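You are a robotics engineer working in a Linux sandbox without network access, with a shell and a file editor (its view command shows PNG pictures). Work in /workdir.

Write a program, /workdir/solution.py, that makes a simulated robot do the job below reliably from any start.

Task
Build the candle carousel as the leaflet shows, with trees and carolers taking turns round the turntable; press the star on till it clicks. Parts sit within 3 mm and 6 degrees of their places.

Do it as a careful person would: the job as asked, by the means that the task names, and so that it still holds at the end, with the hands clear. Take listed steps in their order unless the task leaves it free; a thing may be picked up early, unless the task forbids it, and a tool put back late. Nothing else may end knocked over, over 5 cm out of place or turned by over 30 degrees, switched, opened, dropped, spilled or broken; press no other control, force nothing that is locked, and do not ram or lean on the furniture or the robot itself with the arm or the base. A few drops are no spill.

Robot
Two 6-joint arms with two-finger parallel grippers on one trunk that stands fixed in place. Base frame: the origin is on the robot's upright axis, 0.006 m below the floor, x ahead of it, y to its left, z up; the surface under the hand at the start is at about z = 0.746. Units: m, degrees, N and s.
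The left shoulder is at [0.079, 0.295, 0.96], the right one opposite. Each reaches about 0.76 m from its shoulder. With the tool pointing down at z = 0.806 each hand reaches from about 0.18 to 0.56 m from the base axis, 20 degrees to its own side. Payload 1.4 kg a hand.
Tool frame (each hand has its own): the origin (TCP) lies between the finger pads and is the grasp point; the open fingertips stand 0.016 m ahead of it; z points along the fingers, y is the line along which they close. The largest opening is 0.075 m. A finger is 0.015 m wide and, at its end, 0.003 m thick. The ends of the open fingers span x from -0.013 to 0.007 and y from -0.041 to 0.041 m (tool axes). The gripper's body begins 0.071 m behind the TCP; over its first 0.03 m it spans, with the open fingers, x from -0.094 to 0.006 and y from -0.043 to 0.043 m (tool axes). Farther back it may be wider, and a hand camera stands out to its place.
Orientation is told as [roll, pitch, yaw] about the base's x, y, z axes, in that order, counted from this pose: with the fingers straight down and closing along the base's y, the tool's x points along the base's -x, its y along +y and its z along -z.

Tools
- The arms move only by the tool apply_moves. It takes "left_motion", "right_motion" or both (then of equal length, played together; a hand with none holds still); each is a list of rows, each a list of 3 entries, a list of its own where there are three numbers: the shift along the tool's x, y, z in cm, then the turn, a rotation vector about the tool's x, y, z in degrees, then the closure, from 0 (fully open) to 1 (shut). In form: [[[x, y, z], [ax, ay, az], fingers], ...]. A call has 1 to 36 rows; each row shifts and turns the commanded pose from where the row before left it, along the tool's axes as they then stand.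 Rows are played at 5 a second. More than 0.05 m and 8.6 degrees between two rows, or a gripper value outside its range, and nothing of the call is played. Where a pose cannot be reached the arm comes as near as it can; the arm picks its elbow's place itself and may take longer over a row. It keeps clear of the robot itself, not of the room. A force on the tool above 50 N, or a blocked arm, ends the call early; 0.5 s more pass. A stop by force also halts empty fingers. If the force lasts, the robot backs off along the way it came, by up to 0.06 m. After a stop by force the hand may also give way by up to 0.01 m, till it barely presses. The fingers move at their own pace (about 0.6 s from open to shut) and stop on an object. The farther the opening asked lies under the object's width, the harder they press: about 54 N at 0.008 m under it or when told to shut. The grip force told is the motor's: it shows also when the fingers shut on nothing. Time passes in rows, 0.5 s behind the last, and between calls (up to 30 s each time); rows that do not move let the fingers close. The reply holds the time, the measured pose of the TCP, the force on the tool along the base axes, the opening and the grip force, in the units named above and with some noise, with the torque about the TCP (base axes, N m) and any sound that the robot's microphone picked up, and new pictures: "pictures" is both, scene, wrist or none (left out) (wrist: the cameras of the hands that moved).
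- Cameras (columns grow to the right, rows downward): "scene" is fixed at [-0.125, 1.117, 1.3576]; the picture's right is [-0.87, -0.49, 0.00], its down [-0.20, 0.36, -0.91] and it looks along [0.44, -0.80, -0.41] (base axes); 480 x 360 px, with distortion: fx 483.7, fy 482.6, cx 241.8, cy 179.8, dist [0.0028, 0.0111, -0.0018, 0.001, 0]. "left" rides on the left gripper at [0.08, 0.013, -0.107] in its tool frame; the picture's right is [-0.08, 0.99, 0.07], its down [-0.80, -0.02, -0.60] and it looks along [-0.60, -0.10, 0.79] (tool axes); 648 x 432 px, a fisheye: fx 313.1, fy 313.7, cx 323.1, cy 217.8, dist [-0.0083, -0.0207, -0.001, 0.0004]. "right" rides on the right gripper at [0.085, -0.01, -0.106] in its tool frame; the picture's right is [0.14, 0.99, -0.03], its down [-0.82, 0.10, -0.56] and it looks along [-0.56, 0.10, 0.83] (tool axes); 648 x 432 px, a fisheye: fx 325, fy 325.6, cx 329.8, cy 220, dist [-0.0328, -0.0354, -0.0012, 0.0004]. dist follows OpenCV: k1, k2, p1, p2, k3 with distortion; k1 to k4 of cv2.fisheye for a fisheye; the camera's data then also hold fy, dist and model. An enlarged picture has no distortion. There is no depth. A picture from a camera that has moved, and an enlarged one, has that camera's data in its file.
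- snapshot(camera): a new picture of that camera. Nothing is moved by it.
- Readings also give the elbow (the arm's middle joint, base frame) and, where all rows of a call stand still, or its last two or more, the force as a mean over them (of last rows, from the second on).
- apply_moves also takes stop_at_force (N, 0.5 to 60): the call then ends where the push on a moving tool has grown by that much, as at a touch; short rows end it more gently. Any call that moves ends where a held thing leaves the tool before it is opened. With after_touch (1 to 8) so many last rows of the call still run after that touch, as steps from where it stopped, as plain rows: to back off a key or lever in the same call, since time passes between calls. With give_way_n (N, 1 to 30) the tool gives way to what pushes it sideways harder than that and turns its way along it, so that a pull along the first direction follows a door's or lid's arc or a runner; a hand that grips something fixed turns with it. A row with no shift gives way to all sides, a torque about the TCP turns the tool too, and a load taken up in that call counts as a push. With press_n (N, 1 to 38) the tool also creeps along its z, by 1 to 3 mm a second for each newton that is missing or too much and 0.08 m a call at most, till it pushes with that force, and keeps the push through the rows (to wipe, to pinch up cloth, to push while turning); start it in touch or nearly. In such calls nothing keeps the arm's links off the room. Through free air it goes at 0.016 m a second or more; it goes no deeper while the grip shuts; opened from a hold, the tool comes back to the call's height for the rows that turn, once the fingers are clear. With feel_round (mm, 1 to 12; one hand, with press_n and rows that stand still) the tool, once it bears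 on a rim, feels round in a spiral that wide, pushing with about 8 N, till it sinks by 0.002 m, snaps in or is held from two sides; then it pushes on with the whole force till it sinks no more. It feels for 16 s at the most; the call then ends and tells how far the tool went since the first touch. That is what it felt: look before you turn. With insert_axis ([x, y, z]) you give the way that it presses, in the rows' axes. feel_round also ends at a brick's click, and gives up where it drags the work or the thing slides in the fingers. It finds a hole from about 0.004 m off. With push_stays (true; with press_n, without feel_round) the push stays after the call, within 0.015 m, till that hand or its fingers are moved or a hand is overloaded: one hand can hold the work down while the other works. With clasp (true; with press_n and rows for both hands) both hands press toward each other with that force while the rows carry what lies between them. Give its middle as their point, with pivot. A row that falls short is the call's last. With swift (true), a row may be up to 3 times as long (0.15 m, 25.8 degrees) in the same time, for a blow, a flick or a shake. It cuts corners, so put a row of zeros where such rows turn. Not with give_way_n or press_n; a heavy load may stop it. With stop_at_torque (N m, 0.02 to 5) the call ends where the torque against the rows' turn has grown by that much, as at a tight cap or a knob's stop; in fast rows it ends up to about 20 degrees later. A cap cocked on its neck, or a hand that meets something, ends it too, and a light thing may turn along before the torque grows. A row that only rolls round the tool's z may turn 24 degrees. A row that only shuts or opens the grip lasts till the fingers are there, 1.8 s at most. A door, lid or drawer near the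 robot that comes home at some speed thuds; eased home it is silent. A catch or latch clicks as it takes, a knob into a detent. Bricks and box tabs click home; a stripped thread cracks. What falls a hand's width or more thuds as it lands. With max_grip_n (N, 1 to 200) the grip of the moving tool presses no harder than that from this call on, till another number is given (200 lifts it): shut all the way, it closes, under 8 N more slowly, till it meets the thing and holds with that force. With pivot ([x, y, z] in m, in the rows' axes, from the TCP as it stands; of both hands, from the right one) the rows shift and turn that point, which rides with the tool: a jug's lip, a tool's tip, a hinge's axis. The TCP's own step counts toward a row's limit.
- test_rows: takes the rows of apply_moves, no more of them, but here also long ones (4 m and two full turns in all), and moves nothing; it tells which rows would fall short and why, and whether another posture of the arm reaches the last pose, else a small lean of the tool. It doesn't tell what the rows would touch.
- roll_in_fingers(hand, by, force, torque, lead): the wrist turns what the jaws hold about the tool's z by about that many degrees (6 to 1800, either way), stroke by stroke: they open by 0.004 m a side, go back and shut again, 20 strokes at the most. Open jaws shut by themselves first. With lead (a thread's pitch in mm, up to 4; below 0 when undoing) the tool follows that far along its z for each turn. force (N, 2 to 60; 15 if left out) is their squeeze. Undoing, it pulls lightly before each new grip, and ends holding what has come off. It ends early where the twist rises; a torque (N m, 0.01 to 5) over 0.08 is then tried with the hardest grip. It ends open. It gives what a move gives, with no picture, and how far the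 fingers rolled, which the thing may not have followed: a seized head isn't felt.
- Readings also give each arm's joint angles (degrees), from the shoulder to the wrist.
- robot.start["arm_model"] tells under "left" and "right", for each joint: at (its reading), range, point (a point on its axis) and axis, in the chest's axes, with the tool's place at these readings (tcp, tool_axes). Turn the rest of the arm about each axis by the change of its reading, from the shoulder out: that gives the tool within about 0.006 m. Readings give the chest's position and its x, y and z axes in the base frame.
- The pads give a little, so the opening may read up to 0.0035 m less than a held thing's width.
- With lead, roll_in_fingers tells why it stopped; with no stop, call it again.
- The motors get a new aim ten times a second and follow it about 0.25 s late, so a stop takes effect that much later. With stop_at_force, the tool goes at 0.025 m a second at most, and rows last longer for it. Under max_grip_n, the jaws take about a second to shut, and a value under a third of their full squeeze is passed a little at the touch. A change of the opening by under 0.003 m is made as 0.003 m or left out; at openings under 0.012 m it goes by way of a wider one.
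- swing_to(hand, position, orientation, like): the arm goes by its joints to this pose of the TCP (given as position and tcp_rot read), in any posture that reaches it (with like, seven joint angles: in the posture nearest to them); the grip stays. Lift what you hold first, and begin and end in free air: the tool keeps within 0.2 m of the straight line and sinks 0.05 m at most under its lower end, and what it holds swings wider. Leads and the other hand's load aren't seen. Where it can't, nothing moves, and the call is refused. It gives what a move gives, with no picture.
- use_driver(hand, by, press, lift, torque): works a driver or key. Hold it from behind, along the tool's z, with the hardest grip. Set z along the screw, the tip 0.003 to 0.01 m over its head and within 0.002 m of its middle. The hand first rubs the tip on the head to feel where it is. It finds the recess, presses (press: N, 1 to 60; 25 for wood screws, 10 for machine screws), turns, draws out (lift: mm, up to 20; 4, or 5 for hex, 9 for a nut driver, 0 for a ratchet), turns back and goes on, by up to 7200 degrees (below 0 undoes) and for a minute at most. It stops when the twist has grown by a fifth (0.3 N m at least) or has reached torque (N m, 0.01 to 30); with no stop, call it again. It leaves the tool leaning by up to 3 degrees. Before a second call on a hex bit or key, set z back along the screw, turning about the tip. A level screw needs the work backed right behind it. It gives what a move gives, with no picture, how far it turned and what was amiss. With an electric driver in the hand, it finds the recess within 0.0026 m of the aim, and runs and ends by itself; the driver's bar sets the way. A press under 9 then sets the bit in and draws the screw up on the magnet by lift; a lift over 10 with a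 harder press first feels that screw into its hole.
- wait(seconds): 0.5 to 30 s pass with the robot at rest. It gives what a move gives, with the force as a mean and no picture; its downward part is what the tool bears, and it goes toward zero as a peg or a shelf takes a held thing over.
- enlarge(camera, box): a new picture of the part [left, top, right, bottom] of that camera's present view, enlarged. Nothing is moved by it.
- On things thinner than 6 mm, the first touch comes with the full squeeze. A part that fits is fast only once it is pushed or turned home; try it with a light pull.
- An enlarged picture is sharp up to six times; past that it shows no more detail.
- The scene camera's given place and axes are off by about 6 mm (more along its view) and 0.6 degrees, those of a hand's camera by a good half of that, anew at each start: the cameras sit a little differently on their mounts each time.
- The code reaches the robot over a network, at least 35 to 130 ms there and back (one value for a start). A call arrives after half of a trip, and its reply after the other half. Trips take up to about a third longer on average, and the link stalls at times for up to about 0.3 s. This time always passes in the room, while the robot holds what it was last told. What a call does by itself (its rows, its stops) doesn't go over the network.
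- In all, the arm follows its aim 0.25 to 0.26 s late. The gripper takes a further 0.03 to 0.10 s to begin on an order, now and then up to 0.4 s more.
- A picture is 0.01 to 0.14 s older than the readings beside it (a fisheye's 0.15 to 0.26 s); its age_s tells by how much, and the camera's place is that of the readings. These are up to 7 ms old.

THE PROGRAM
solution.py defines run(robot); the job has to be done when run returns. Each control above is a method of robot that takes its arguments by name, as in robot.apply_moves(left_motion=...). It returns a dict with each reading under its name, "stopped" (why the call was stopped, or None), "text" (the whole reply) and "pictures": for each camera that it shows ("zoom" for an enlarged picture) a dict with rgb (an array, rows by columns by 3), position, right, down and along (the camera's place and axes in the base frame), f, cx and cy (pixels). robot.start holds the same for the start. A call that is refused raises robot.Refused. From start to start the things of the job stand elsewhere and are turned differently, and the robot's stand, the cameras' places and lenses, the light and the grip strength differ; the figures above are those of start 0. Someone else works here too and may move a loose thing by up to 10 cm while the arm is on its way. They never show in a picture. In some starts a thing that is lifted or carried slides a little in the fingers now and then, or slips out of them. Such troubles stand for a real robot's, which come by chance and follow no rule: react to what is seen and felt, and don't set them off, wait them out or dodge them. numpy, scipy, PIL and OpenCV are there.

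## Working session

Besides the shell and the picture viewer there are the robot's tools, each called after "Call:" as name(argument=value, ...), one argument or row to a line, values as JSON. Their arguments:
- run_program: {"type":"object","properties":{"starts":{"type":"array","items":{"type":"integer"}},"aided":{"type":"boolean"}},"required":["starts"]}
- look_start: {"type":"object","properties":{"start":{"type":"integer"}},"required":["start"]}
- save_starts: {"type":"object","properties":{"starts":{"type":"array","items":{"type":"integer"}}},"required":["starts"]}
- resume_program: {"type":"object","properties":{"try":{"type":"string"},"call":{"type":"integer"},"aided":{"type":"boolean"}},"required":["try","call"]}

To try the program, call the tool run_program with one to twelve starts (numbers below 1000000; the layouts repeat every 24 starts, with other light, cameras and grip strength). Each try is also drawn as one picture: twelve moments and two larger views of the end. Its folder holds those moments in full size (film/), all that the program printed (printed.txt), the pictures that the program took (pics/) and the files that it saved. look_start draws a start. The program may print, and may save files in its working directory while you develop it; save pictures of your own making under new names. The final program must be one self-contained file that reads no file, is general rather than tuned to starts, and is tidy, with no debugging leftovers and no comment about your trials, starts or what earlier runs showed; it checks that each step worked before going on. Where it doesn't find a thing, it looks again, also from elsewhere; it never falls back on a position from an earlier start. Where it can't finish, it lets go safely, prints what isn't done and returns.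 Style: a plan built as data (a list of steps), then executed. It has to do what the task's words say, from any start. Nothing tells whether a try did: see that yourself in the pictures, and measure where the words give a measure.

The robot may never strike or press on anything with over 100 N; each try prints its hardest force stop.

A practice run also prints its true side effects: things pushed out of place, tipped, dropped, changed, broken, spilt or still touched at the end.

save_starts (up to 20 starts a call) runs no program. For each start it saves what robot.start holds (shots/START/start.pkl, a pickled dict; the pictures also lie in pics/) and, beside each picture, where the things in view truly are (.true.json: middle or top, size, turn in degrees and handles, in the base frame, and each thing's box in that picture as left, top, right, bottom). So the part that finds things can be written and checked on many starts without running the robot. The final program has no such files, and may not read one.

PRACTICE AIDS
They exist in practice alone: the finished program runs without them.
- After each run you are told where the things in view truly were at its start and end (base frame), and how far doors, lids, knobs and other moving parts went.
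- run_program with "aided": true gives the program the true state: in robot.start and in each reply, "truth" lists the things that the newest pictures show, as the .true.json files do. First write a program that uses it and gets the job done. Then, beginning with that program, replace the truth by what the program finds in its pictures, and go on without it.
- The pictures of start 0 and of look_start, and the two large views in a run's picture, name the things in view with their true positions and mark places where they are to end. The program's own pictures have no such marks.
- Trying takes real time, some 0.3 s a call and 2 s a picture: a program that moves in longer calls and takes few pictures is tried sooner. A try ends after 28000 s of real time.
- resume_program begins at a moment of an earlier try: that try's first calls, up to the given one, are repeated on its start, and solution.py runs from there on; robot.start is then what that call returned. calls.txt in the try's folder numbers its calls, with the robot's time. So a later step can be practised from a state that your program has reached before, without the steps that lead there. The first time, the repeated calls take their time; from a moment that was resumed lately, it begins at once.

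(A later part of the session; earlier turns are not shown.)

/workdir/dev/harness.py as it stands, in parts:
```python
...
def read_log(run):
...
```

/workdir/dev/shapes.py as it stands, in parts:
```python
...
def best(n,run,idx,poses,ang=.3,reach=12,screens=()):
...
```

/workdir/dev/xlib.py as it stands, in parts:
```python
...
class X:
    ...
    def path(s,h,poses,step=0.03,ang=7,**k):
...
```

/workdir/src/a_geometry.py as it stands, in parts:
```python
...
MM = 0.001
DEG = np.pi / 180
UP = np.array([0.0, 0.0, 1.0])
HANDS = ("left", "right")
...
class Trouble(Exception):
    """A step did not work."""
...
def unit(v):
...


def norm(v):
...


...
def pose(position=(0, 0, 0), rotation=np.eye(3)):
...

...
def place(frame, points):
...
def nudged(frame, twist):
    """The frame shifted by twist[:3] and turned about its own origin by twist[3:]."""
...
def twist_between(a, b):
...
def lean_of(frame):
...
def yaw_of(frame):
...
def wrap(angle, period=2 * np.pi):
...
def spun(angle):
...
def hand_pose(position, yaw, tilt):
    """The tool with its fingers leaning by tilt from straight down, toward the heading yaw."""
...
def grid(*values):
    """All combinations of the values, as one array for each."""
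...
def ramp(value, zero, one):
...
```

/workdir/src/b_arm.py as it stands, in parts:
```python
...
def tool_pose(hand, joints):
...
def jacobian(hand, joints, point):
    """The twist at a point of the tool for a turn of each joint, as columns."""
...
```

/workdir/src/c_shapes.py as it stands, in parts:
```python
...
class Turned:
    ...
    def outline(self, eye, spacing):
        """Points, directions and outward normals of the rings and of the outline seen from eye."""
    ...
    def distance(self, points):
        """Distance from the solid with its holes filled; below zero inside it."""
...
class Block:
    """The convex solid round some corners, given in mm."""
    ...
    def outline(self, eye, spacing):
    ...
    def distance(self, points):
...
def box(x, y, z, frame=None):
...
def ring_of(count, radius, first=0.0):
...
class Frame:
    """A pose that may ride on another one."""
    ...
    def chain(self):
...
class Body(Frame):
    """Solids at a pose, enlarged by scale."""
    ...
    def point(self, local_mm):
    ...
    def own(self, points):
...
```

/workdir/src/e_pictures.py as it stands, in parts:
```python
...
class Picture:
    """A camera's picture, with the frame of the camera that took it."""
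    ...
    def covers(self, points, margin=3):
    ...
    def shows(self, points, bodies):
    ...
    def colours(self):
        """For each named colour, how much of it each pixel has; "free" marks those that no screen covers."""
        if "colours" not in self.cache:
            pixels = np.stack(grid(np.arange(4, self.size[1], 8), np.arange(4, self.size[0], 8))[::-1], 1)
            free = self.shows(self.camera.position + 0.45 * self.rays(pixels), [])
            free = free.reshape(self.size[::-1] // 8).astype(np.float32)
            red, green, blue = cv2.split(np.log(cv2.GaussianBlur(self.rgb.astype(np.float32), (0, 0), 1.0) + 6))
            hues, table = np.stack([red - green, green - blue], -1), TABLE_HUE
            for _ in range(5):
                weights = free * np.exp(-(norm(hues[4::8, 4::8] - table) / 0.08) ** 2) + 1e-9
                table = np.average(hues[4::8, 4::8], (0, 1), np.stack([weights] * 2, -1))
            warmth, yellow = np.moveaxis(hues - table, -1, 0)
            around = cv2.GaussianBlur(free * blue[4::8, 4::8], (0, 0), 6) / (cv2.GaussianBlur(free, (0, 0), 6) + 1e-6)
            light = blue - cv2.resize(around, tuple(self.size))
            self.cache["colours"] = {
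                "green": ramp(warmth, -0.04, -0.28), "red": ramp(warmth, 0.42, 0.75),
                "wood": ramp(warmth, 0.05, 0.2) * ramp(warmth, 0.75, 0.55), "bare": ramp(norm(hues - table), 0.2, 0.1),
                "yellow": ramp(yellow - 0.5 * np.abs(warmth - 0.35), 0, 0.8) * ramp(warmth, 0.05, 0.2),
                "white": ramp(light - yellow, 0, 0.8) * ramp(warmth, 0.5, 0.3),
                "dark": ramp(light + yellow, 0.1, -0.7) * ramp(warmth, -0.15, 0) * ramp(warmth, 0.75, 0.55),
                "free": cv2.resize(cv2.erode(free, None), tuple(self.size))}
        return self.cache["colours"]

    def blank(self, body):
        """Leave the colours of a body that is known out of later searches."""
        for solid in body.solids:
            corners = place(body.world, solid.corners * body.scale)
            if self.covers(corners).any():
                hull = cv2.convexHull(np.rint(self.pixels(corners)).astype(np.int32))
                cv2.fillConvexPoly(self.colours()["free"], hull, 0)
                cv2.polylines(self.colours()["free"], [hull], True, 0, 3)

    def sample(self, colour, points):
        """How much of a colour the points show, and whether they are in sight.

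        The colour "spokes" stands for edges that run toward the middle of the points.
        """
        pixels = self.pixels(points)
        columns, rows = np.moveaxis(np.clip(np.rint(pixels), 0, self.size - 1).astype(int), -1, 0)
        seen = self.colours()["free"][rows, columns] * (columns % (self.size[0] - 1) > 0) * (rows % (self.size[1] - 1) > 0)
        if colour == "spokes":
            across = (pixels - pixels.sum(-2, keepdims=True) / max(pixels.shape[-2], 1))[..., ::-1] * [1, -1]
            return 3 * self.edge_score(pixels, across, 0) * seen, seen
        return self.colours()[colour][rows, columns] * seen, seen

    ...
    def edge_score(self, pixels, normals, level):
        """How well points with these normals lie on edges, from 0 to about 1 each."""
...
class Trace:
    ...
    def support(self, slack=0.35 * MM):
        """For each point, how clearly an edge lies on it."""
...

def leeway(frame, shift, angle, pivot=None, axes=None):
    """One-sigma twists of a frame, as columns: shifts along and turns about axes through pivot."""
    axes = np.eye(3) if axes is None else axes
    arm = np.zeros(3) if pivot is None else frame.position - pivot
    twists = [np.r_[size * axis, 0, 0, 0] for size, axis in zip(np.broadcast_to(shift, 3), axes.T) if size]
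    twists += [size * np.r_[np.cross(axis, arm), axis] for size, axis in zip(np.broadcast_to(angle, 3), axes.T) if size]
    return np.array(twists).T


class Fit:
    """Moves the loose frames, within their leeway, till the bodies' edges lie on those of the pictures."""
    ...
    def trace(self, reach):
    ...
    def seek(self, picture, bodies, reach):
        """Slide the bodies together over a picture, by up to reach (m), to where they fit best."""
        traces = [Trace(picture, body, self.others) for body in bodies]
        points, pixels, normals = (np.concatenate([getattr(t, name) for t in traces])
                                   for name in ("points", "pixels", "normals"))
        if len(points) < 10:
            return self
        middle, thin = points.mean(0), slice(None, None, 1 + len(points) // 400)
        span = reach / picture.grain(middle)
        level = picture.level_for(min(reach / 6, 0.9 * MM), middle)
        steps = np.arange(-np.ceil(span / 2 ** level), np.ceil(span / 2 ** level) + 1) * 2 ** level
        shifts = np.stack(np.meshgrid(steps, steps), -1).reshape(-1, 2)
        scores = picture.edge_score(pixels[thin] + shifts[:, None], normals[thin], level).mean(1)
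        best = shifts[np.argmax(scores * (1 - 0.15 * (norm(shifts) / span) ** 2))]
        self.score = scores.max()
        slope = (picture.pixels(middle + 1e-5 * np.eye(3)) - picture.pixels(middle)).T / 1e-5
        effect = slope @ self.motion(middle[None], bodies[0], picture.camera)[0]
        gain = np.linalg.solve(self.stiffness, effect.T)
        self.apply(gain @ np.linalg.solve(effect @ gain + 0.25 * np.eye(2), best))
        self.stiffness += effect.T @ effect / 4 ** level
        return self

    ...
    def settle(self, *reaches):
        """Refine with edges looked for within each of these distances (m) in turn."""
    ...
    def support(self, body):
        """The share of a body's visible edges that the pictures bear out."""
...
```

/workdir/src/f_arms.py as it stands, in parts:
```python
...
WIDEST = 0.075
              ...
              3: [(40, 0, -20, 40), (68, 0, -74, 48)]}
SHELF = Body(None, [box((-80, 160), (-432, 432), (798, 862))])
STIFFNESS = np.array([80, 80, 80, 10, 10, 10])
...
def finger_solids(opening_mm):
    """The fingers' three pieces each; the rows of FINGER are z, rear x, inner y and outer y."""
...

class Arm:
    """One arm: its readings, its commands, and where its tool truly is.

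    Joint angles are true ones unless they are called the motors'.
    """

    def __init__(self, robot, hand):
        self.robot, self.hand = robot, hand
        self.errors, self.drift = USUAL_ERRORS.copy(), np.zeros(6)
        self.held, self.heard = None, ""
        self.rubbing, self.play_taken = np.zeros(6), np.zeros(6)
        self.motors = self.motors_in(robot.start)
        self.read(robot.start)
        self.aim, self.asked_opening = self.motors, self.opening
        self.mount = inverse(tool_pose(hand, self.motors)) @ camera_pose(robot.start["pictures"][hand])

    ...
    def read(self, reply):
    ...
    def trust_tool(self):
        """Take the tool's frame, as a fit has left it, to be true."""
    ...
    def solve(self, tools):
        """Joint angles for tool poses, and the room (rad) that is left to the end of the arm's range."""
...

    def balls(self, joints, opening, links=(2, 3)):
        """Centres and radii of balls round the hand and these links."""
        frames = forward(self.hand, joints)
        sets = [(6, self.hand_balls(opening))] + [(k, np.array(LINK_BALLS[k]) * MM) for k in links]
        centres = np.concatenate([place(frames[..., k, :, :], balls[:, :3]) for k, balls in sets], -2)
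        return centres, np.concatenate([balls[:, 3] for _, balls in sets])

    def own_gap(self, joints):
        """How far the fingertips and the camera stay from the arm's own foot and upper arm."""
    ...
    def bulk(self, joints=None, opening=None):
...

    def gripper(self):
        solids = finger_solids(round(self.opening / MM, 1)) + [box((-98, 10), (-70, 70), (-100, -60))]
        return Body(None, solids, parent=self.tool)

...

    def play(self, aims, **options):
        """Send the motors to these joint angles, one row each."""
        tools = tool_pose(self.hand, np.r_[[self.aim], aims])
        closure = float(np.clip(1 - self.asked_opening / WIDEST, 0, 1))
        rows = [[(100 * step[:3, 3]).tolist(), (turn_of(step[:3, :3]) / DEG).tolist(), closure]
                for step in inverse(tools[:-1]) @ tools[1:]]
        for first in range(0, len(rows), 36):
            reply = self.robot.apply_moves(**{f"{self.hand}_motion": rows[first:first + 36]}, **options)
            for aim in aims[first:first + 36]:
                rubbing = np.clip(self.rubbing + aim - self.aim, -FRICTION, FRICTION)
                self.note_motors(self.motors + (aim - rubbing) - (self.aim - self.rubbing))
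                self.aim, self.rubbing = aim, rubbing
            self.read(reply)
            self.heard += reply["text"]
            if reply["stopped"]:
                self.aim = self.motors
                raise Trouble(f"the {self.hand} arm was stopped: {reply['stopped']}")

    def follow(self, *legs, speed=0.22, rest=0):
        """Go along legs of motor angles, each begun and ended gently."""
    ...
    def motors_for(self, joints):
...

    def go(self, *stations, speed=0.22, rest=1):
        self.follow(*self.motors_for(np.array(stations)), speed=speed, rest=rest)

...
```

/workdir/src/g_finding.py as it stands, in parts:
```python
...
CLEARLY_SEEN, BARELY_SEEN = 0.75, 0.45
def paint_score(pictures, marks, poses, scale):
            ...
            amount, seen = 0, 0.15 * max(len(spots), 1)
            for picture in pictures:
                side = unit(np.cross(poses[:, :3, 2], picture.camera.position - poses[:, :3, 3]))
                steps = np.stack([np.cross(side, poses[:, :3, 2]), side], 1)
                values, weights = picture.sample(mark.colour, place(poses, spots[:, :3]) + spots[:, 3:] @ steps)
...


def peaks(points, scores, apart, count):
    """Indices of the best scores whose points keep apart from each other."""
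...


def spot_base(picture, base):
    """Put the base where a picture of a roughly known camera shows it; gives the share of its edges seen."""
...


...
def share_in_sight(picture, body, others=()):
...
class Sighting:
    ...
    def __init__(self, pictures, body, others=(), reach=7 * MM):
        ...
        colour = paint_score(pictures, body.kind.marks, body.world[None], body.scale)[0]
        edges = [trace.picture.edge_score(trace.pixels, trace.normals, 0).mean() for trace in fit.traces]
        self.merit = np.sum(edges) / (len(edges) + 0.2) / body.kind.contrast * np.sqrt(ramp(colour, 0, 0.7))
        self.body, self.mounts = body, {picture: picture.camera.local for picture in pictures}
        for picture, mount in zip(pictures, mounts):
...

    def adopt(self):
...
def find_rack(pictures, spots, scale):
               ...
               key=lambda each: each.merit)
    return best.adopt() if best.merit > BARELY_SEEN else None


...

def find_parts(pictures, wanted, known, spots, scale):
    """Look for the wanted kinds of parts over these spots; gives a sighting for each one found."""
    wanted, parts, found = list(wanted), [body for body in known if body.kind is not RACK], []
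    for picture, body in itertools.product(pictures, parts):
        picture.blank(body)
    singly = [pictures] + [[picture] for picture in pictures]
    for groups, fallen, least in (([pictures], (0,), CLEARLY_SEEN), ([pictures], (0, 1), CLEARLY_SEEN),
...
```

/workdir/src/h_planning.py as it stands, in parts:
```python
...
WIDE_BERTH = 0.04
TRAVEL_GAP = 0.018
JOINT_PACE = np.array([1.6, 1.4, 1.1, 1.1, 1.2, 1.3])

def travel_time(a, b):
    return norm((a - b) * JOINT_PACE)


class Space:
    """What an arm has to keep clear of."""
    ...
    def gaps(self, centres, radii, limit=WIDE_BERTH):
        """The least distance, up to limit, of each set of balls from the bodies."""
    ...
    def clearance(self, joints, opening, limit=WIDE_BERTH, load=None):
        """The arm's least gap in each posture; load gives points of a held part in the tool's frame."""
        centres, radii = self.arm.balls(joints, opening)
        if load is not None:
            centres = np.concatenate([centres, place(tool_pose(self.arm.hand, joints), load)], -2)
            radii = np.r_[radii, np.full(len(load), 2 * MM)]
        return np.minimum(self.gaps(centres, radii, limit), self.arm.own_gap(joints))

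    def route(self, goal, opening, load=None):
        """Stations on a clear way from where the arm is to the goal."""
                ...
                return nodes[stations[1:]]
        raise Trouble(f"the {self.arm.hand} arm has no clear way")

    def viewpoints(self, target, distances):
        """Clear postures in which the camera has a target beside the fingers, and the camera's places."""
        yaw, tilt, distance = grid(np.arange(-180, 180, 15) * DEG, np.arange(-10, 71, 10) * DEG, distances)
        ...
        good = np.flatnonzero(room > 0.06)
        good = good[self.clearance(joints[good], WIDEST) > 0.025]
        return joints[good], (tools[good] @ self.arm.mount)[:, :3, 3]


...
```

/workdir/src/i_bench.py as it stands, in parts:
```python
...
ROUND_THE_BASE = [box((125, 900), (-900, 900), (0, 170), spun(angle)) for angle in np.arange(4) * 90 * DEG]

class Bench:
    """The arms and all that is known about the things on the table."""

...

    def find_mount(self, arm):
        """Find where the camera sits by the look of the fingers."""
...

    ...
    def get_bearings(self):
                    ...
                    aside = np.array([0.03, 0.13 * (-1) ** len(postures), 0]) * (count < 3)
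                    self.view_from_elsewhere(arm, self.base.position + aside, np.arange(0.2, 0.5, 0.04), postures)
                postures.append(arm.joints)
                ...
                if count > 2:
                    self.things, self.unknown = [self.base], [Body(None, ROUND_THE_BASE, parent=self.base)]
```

View /tmp/m.png

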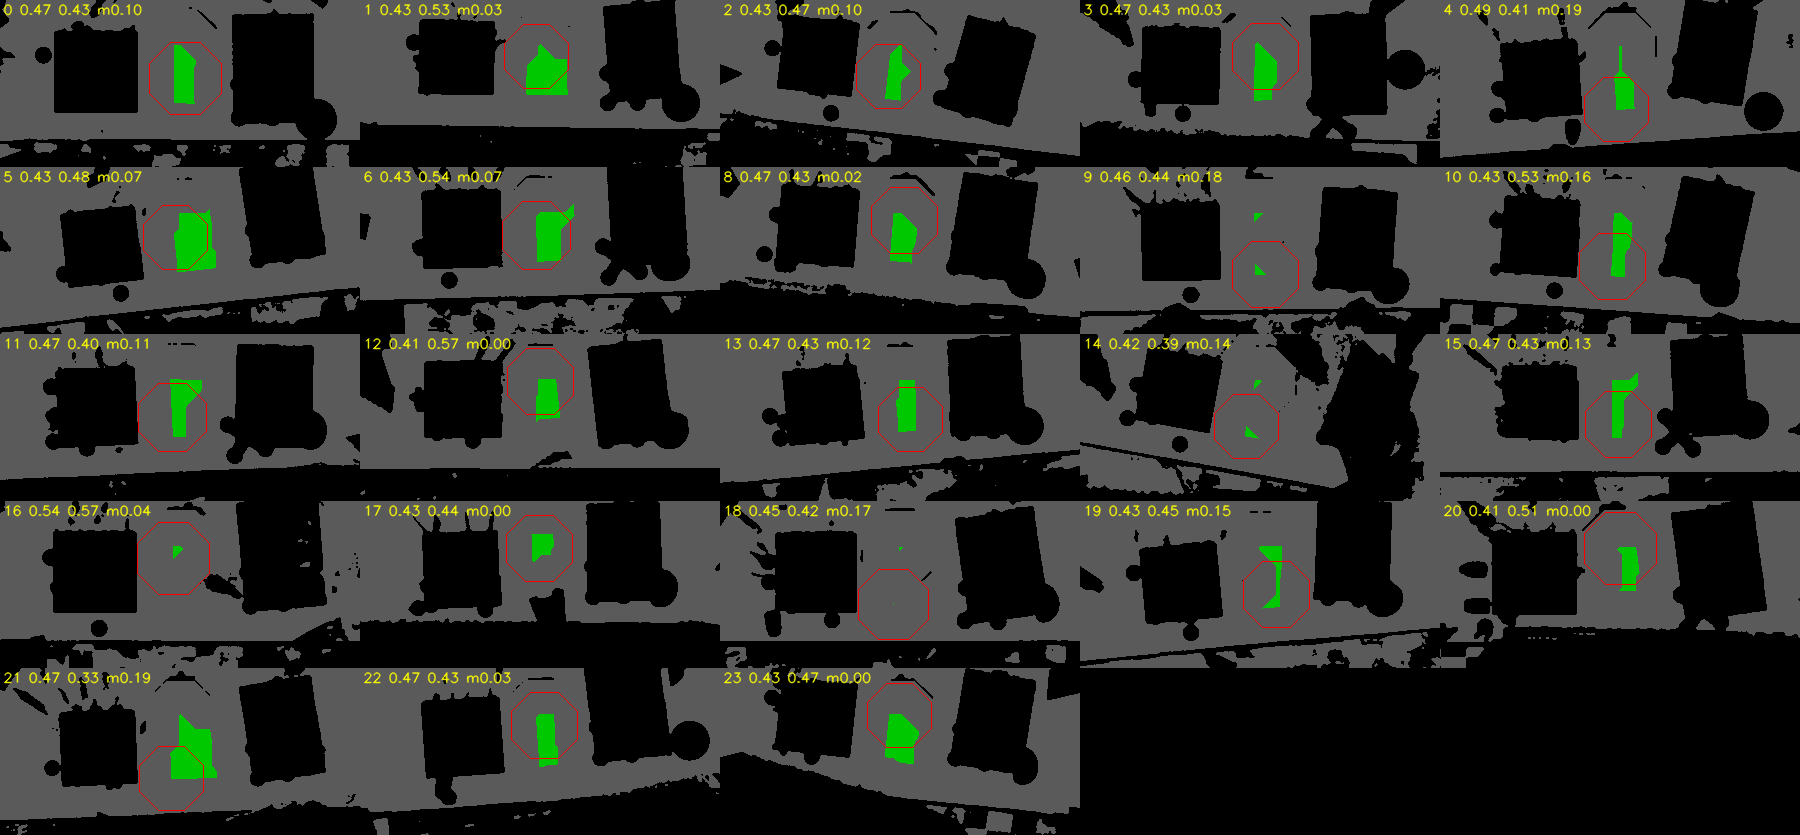

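```bash
cd /workdir && python - <<'E'
s=open('src/f_arms.py').read()
s=s.replace('''        self.rubbing, self.play_taken = np.zeros(6), np.zeros(6)
''','''        self.rubbing, self.play_taken, self.trim = np.zeros((3, 6))
''')
a=s.index('    def gripper(self):'); b=s.index('    def play(self')
s=s[:a]+'''    def outlook(self, tool):
        """A stand-in for the picture that the camera takes with the open hand at this frame."""
        return Picture(self.robot.start["pictures"][self.hand], Frame(self.mount, tool), [gripper(tool, WIDEST), SHELF])

    def picture(self, points=None):
        """A picture from the hand's camera; with points, an enlarged one that just takes them in."""
        whole = self.outlook(self.tool)
        if points is None:
            data = self.robot.snapshot(camera=self.hand)["pictures"][self.hand]
        else:
            pixels = np.clip(whole.pixels(points), 0, whole.size)
            side = int(np.clip(np.ptp(pixels, axis=0).max() + 30, 108, 360))
            corner = np.clip((pixels.max(0) + pixels.min(0) - side) / 2, 0, whole.size - 1 - side).astype(int)
            window = [*corner.tolist(), *(corner + side).tolist()]
            data = self.robot.enlarge(camera=self.hand, box=window)["pictures"]["zoom"]
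        return Picture(data, whole.camera, [gripper(self.tool, self.opening), SHELF])

'''+s[b:]
s=s.replace('''class Arm:''','''def gripper(tool, opening):
    return Body(None, finger_solids(round(opening / MM, 1)) + [PALM], parent=tool)


class Arm:''').replace('SHELF = Body','PALM = box((-98, 10), (-70, 70), (-100, -60))\nSHELF = Body')
a=s.index('    def go(self')
s=s[:a]+'''    def go(self, *stations, speed=0.22):
        self.drift, self.trim = np.zeros((2, 6))
        self.follow(*self.motors_for(np.array(stations)), speed=speed, rest=1)

    def glide(self, goal, speed=0.06):
        """Take the tool along a straight line to a pose."""
        twist = twist_between(self.tool.world, goal)
        tools = np.array([nudged(self.tool.world, share * twist) for share in np.linspace(0.125, 1, 8)])
        self.follow(self.motors_for(self.solve(tools)[0]) + self.trim, speed=speed, rest=1)

    def miss(self, goal, points):
        """How far points of the tool are from where they would be at the goal; heights count half."""
        return norm((place(goal, points) - place(self.tool.world, points)) * [1, 1, 0.5]).max()

    def home_in(self, goal, points=(0, 0, 0), tolerance=0.8 * MM, tries=5):
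        """Trim the aim till these points of the tool are where they would be at the goal."""
        joints = self.solve(goal)[0]
        for _ in range(tries):
            if self.miss(goal, points) < tolerance:
                break
            self.trim = self.trim + 0.6 * (joints - self.joints)
            self.play(np.array([self.motors_for(joints) + self.trim] * 2))

    def relax(self):
        """Stop pushing on what the hand touches."""
        self.trim = np.zeros(6)
        self.follow(self.motors, speed=0.06)

    def give(self, force, point):
        """How far the joints' springs have to be wound up to exert a force at a point."""
        return jacobian(self.hand, self.joints, point)[:3].T @ force / STIFFNESS

    def set_fingers(self, opening, **options):
        self.asked_opening = opening
        self.play(self.aim[None], **options)
'''
open('src/f_arms.py','w').write(s)

s=open('src/e_pictures.py').read()
s=s.replace('''        scores = picture.edge_score(pixels[thin] + shifts[:, None], normals[thin], level).mean(1)
''','''        scores = picture.edge_score(pixels[thin] + shifts[:, None], normals[thin], level) @ rarity(normals[thin])
''').replace('''def leeway(''','''def rarity(normals):
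    """Weights that give edges of a rare direction more say."""
    weights = 1 / (0.25 + ((normals @ normals.T) ** 8).mean(1))
    return weights / weights.sum()


def leeway(''')
open('src/e_pictures.py','w').write(s)

s=open('src/g_finding.py').read()
s=s.replace('''        edges = [trace.picture.edge_score(trace.pixels, trace.normals, 0).mean() for trace in fit.traces]
        self.merit = np.sum(edges) / (len(edges) + 0.2) / body.kind.contrast * np.sqrt(ramp(colour, 0, 0.7))
''','''        counts = [len(trace.points) for trace in fit.traces]
        edges = [trace.picture.edge_score(trace.pixels, trace.normals, 0) @ rarity(trace.normals) for trace in fit.traces]
        self.merit = np.dot(edges, counts) / (sum(counts) + 8) / body.kind.contrast * np.sqrt(ramp(colour, 0, 0.7))
        if body.kind in (SPINDLE, CANDLE) and not upright:
            self.merit *= 0.8
''')
s=s.replace('''def find_parts(pictures, wanted, known, spots, scale):''','''def find_parts(pictures, wanted, known, spots, scale):''').replace("    singly = [pictures] + [[picture] for picture in pictures]","    singly = [pictures] + [[picture] for picture in pictures[-6:]]")
s=s.replace('''    for picture, body in itertools.product(pictures, parts):
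        picture.blank(body)
''','''    for picture in pictures:
        picture.blank(parts)
''').replace('''                    for picture in pictures:
                        picture.blank(sighting.body)
''','''            for picture in pictures:
                picture.blank(parts)
''')
open('src/g_finding.py','w').write(s)
s=open('src/e_pictures.py').read()
a=s.index('    def blank('); b=s.index('    def sample(')
s=s[:a]+'''    def blank(self, bodies):
        """Leave the colours of just these bodies out of later searches."""
        free = self.colours()["free"] = self.colours()["unscreened"].copy()
        for body in bodies:
            for corners in (place(body.world, solid.corners * body.scale) for solid in body.solids):
                if self.covers(corners).any():
                    cv2.fillConvexPoly(free, cv2.convexHull(np.rint(self.pixels(corners)).astype(np.int32)), 0)

'''+s[b:]
s=s.replace('''"free": cv2.resize(cv2.erode(free, None), tuple(self.size))}''','''"unscreened": cv2.resize(cv2.erode(free, None), tuple(self.size))}
            self.blank([])''').replace(''' "bare": ramp(norm(hues - table), 0.2, 0.1),''',''' "warm": ramp(warmth, 0.1, 0.2),''')
open('src/e_pictures.py','w').write(s)

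s=open('src/h_planning.py').read()
s=s.replace('TRAVEL_GAP = 0.018','TRAVEL_GAP = 0.027').replace("> 0.025]","> 0.03]")
open('src/h_planning.py','w').write(s)

s=open('src/i_bench.py').read()
a=s.index('class Bench:'); b=s.index('    def find_mount')
s=s[:a].rstrip()+'''
LEAFLET = [Block([(x, y, z) for y in (-340, 340) for x, z in ((135, 0), (600, 0), (190, 300), (600, 300))])]


class Bench:
    """The arms and all that is known about the things on the table."""

    def __init__(self, robot):
        self.arms = [Arm(robot, hand) for hand in HANDS]
        self.table, self.scale, self.zone = 0.74, 1.0, pose()
        self.base = Body(BASE, BASE.solids, local=pose((0.48, 0, self.table)))
        self.things, self.boards = [], np.zeros((0, 3))
        self.keep_out = [Body(None, [box((0, 1000), (-800, 800), (700, 915))])]

    def other(self, arm):
        return self.arms[arm is self.arms[0]]

    def built(self):
        """The base and what has been put on it."""
        return [thing for thing in self.things if self.base in thing.chain()]

    def loose(self):
        return [thing for thing in self.things if thing.parent is None and thing.kind in KIT]

    def space(self, arm, without=(), alone=False, also=()):
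        bodies = [thing for thing in self.things if thing not in without and thing is not arm.held] + list(also)
        return Space(arm, self.table, bodies + self.keep_out + [SHELF] + ([] if alone else [self.other(arm).bulk()]))

    def picture(self, arm, points=None):
        picture, other = arm.picture(points), self.other(arm)
        picture.screens += [other.bulk(), gripper(other.tool, other.opening)]
        return picture

    def spots(self, spacing):
        """Places on the table where parts may be."""
        x, y = grid(np.arange(-0.3, 0.12, spacing), np.arange(-0.55, 0.55, spacing))
        return place(self.zone, np.c_[x, y, 0 * x])

    def travel(self, arm, goal, without=()):
        load = None if arm.held is None else place(arm.held.local, arm.held.skeleton())
        stations = self.space(arm, without).route(goal, max(arm.opening, arm.asked_opening), load)
        arm.go(*stations, speed=0.22 if load is None else 0.16)

    def travel_with_priority(self, arm, goals):
        """Go to the first of these postures; the other arm makes way for all of them."""
        other = self.other(arm)
        load = None if arm.held is None else place(arm.held.local, arm.held.skeleton())
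        if Space(arm, 0, [other.bulk()]).gaps(*arm.balls(goals, WIDEST, load=load)).min() > 30 * MM:
            with suppress(NoWay):
                return self.travel(arm, goals[0])
        self.stand_by(other)
        return self.travel(arm, goals[0])

    def stand_by(self, arm, opening=WIDEST):
        side = np.sign(SHOULDER[arm.hand][1])
        goal = arm.solve(hand_pose((0.34, side * 0.3, 1.01), -side * 35 * DEG, 20 * DEG))[0]
        if travel_time(goal, arm.joints) > 0.1:
            self.travel(arm, goal)
        if arm.held is None and arm.asked_opening != opening:
            arm.set_fingers(opening)

    def take_view(self, arm, target, distances, rate, also=()):
        """Take an arm to the view of a target that is rated best."""
        joints = self.space(arm, also=also).viewpoints(target, distances)
        merits = np.array([rate(arm.outlook(Frame(tool)), posture)
                           for posture, tool in zip(joints, tool_pose(arm.hand, joints))])
        for k in np.argsort(0.15 * travel_time(joints, arm.joints) - merits)[:6]:
            with suppress(NoWay):
                self.travel(arm, joints[k])
                return arm.set_fingers(WIDEST) if arm.asked_opening < WIDEST else None
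        raise NoWay(f"the {arm.hand} arm has no place to look from")

    def view_from_elsewhere(self, arm, target, earlier):
        """Take the arm to a view of the target in a posture that differs from the earlier ones."""
        def rate(outlook, posture):
            way = outlook.camera.position - target
            novelty = min(travel_time(posture, np.array(earlier)).min(), 2.2)
            return novelty + 4 * outlook.shows(around, [blocker]).mean() + 5 * min(unit(way)[2], 0.7) - 4 * norm(way)

        blocker, around = self.other(arm).bulk(), target + np.r_[ring_of(6, 0.07), [0 * UP]]
        self.take_view(arm, target, np.arange(0.2, 0.5, 0.04), rate)

'''+s[b:]
s=s.replace("self.view_from_elsewhere(arm, self.base.position + aside, np.arange(0.2, 0.5, 0.04), postures)","self.view_from_elsewhere(arm, self.base.position + aside, postures)")
s=s.replace('''                    self.things, self.unknown = [self.base], [Body(None, ROUND_THE_BASE, parent=self.base)]
''','''                    self.zone = pose(self.base.position) @ spun(wrap(yaw_of(self.base.world), BASE.period))
                    self.keep_out = [Body(None, solids, local=self.zone) for solids in (LEAFLET, ROUND_THE_BASE)]
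                    self.things = [self.base]
        self.base.world = self.zone

    def look_over(self, points, pictures):
        """Add the picture that adds most to what the earlier ones show of these points."""
        def quality(picture):
            ways = picture.camera.position - points
            steepness = ramp(unit(ways)[:, 2], 0.3, 0.6) * (1 - 0.5 * ramp(unit(ways)[:, 2], 0.9, 1))
            return picture.shows(points, blockers) * ramp(norm(ways), 0.6, 0.25) * steepness, unit(ways)

        def rate(outlook, _):
            worth, ways = quality(outlook)
            for before, old_ways in earlier:
                worth = worth * (1 - before * ramp(norm(ways - old_ways), 0.7, 0))
            return 8 * np.average(worth, weights=need * near)

        blockers = [thing for thing in self.things if thing.kind is not RACK]
        earlier = [quality(picture) for picture in pictures]
        need = np.prod([np.ones(len(points))] + [1 - 0.7 * worth for worth, _ in earlier], 0)
        close = np.exp(-(cdist(points, points) / 0.2) ** 2)
        near = close[np.argmax(close @ need)]
        target = np.average(points, 0, need * near)
        for arm in sorted(self.arms, key=lambda each: norm(SHOULDER[each.hand] - target)):
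            if self.other(arm).bulk().distance(target + 0.15 * UP[None], np.ones(1)) < 0.15:
                self.stand_by(self.other(arm))
            with suppress(NoWay):
                self.take_view(arm, target, (0.25, 0.31, 0.38), rate)
                return pictures.append(self.picture(arm))
        raise NoWay("there is no place to look from")

    def missing(self):
        kinds = [thing.kind for thing in self.things]
        return [kind for kind, count in KIT.items() for _ in range(count - kinds.count(kind))]

    def take_stock(self):
        """Look the table over till every part has been found."""
        pictures, spots = [], self.spots(3 * MM)
        sides = place(self.zone, np.c_[tuple(grid(np.arange(-0.24, 0.07, 0.06), np.arange(-0.45, 0.46, 0.06), (0.02, 0.09)))])
        sides = sides[np.abs(self.base.own(sides)[:, 1]) > 0.12]
        left = self.base.own(sides)[:, 1] > 0
        for side in (left, left, left, ~left, ~left, ~left):
            self.look_over(sides[side], pictures)
        for least in np.linspace(CLEARLY_SEEN, BARELY_SEEN, 7):
            if not any(thing.kind is RACK for thing in self.things):
                self.things += find_rack(pictures, spots, self.scale)
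            sightings = find_parts(pictures, self.missing(), self.things, spots + 4 * MM * UP, self.scale)
            self.things += [sighting.body for sighting in sightings if sighting.merit > least]
            note("stock", len(pictures), [(s.body.kind.name, round(s.merit, 2)) for s in sightings if s.merit < .8 or least < .75], len(self.missing()))
            if not self.missing():
                break
            doubtful = [sighting.body.middle for sighting in sightings if sighting.merit <= least]
            if doubtful:
                self.look_over(np.concatenate([middle + ring_of(4, 0.02) + UP * z for middle in doubtful for z in (0, 0.03)]), pictures)
            if len(doubtful) < len(self.missing()):
                self.look_over(sides, pictures)
        else:
            raise Trouble(f"the {self.missing()[0].name} was not found")
        del self.keep_out[1:]
        spots = self.spots(8 * MM)
        amount, seen = np.sum([picture.sample("warm", spots) for picture in pictures], 0)
        self.boards = spots[(amount > 0.75 * seen) & (norm(spots - self.base.position) > 0.125)]

    def look_at(self, arm, part):
        """Learn from close by where the hand is among the things, and just how a part lies."""
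        whole = self.picture(arm)
        near = [thing for thing in self.things if norm(thing.middle - part.middle) < 0.25
                and share_in_sight(whole, thing, self.things) > 0.2]
        if part not in near:
            raise Trouble(f"the {part.kind.name} is out of sight")
        loose = {thing: leeway(thing, 1.5 * MM, 0) for thing in near if thing.parent is None and thing.kind is not RACK}
        fit = Fit([whole], near, {arm.tool: leeway(arm.tool, 4 * MM, 0.6 * DEG), **loose}, self.things)
        before = arm.tool.world
        fit.seek(whole, near, 14 * MM).settle(4 * MM, 3 * MM, 2 * MM, 1.5 * MM)
        arm.trust_tool()
        close = self.picture(arm, place(part.world, part.corners * part.scale))
        upright = lean_of(part.world) < 8 * DEG and part.kind not in (TURNTABLE, CROSS, FAN)
        angles = np.array([0.7, 0.7, 5 * bool(part.kind.period)] if upright else [4, 4, 5]) * DEG
        was = part.world
        fit = Fit([close], [part], {part: leeway(part, (3 * MM, 3 * MM, 2 * MM), angles, part.middle)}, self.things)
        fit.seek(close, [part], 7 * MM).settle(3 * MM, 2 * MM, 1.5 * MM, MM, 0.7 * MM)
        note("look", part.kind.name, "tool", twist_between(before, arm.tool.world) / UNITS, "part", twist_between(was, part.world) / UNITS, fit.support(part))
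        if fit.support(part) < 0.3:
            raise Trouble(f"the {part.kind.name} is not where it was")
''')
open('src/i_bench.py','w').write(s)

s=open('src/h_planning.py').read()
s=s.replace('''        centres, radii = self.arm.balls(joints, opening)
        if load is not None:
            centres = np.concatenate([centres, place(tool_pose(self.arm.hand, joints), load)], -2)
            radii = np.r_[radii, np.full(len(load), 2 * MM)]
        return np.minimum(self.gaps(centres, radii, limit), self.arm.own_gap(joints))''','''        return np.minimum(self.gaps(*self.arm.balls(joints, opening, load=load), limit), self.arm.own_gap(joints))''')
s=s.replace('raise Trouble(f"the {self.arm.hand} arm has no clear way")','raise NoWay(f"the {self.arm.hand} arm has no clear way")')
s=s.replace('''        return joints[good], (tools[good] @ self.arm.mount)[:, :3, 3]''','        return joints[good]').replace(", and the camera's places.",".")
s=s.replace('def travel_time','''class NoWay(Trouble):
    """An arm cannot get there."""


def travel_time''')
open('src/h_planning.py','w').write(s)
s=open('src/f_arms.py').read()
s=s.replace('''    def balls(self, joints, opening, links=(2, 3)):
        """Centres and radii of balls round the hand and these links."""''','''    def balls(self, joints, opening, links=(2, 3), load=None):
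        """Centres and radii of balls round the hand, these links, and points of a load in the tool's frame."""''').replace('''        centres = np.concatenate([place(frames[..., k''','''        if load is not None:
            sets.append((6, np.c_[load, np.full(len(load), 2 * MM)]))
        centres = np.concatenate([place(frames[..., k''')
open('src/f_arms.py','w').write(s)
s=open('src/g_finding.py').read()
s=s.replace("return best.adopt() if best.merit > BARELY_SEEN else None","return [best.adopt()] if best.merit > BARELY_SEEN else []")
a=s.index('def peaks('); b=s.index('def spot_base'); pk=s[a:b]; s=s[:a]+s[b:]
open('src/g_finding.py','w').write(s)
open('src/a_geometry.py','a').write('\n\n'+pk.rstrip()+'\n')
s=open('src/c_shapes.py').read()
s+='''
    def skeleton(self):
        """A few points, in its own frame, that stand for the body."""
        points = np.concatenate([solid.outline(np.ones(3), 8 * MM)[0] for solid in self.solids]) * self.scale
        return points[peaks(points, norm(points - points.mean(0)), 12 * MM, 90)]
'''
open('src/c_shapes.py','w').write(s)
E
cat >> dev/load.py <<'E'
UNITS=np.array([MM]*3+[DEG]*3)
class _L: robot=None; f=None
def note(*a):
    def fmt(x):
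        if isinstance(x,(float,np.floating)): return f'{x:.2f}'
        if isinstance(x,np.ndarray): return '['+' '.join(f'{v:.1f}' for v in x.ravel())+']'
        if isinstance(x,(list,tuple)): return '('+' '.join(map(fmt,x))+')'
        return str(x)
    s=(f'{_L.robot.n} t{_L.robot.t:.0f} ' if _L.robot else '')+' '.join(map(fmt,a))
    print(s,file=_L.f,flush=True)
E
grep -n "sound\|click" runs/0*/calls.txt | head -3; python - <<'E'
import sys; sys.path.insert(0,'/workdir/dev')
from harness import *
L=read_log('014_start20'); print(L[5][2]['text']); print(L[6][2]['text'], L[6][2]['pictures']['zoom'].keys(), cv2.imread(L[6][2]['pictures']['zoom']['file']).shape); print(L[5][2].keys())
E
```

```text
3.52 times; it has an f, cx and cy of its own
3.61 times; it has an f, cx and cy of its own dict_keys(['position', 'right', 'down', 'along', 'f', 'cx', 'cy', 'age_s', 'file']) (648, 648, 3)
dict_keys(['stopped', 'text', '3.52 times; it has an f, cx and cy of its own', 'truth', 'pictures'])
```

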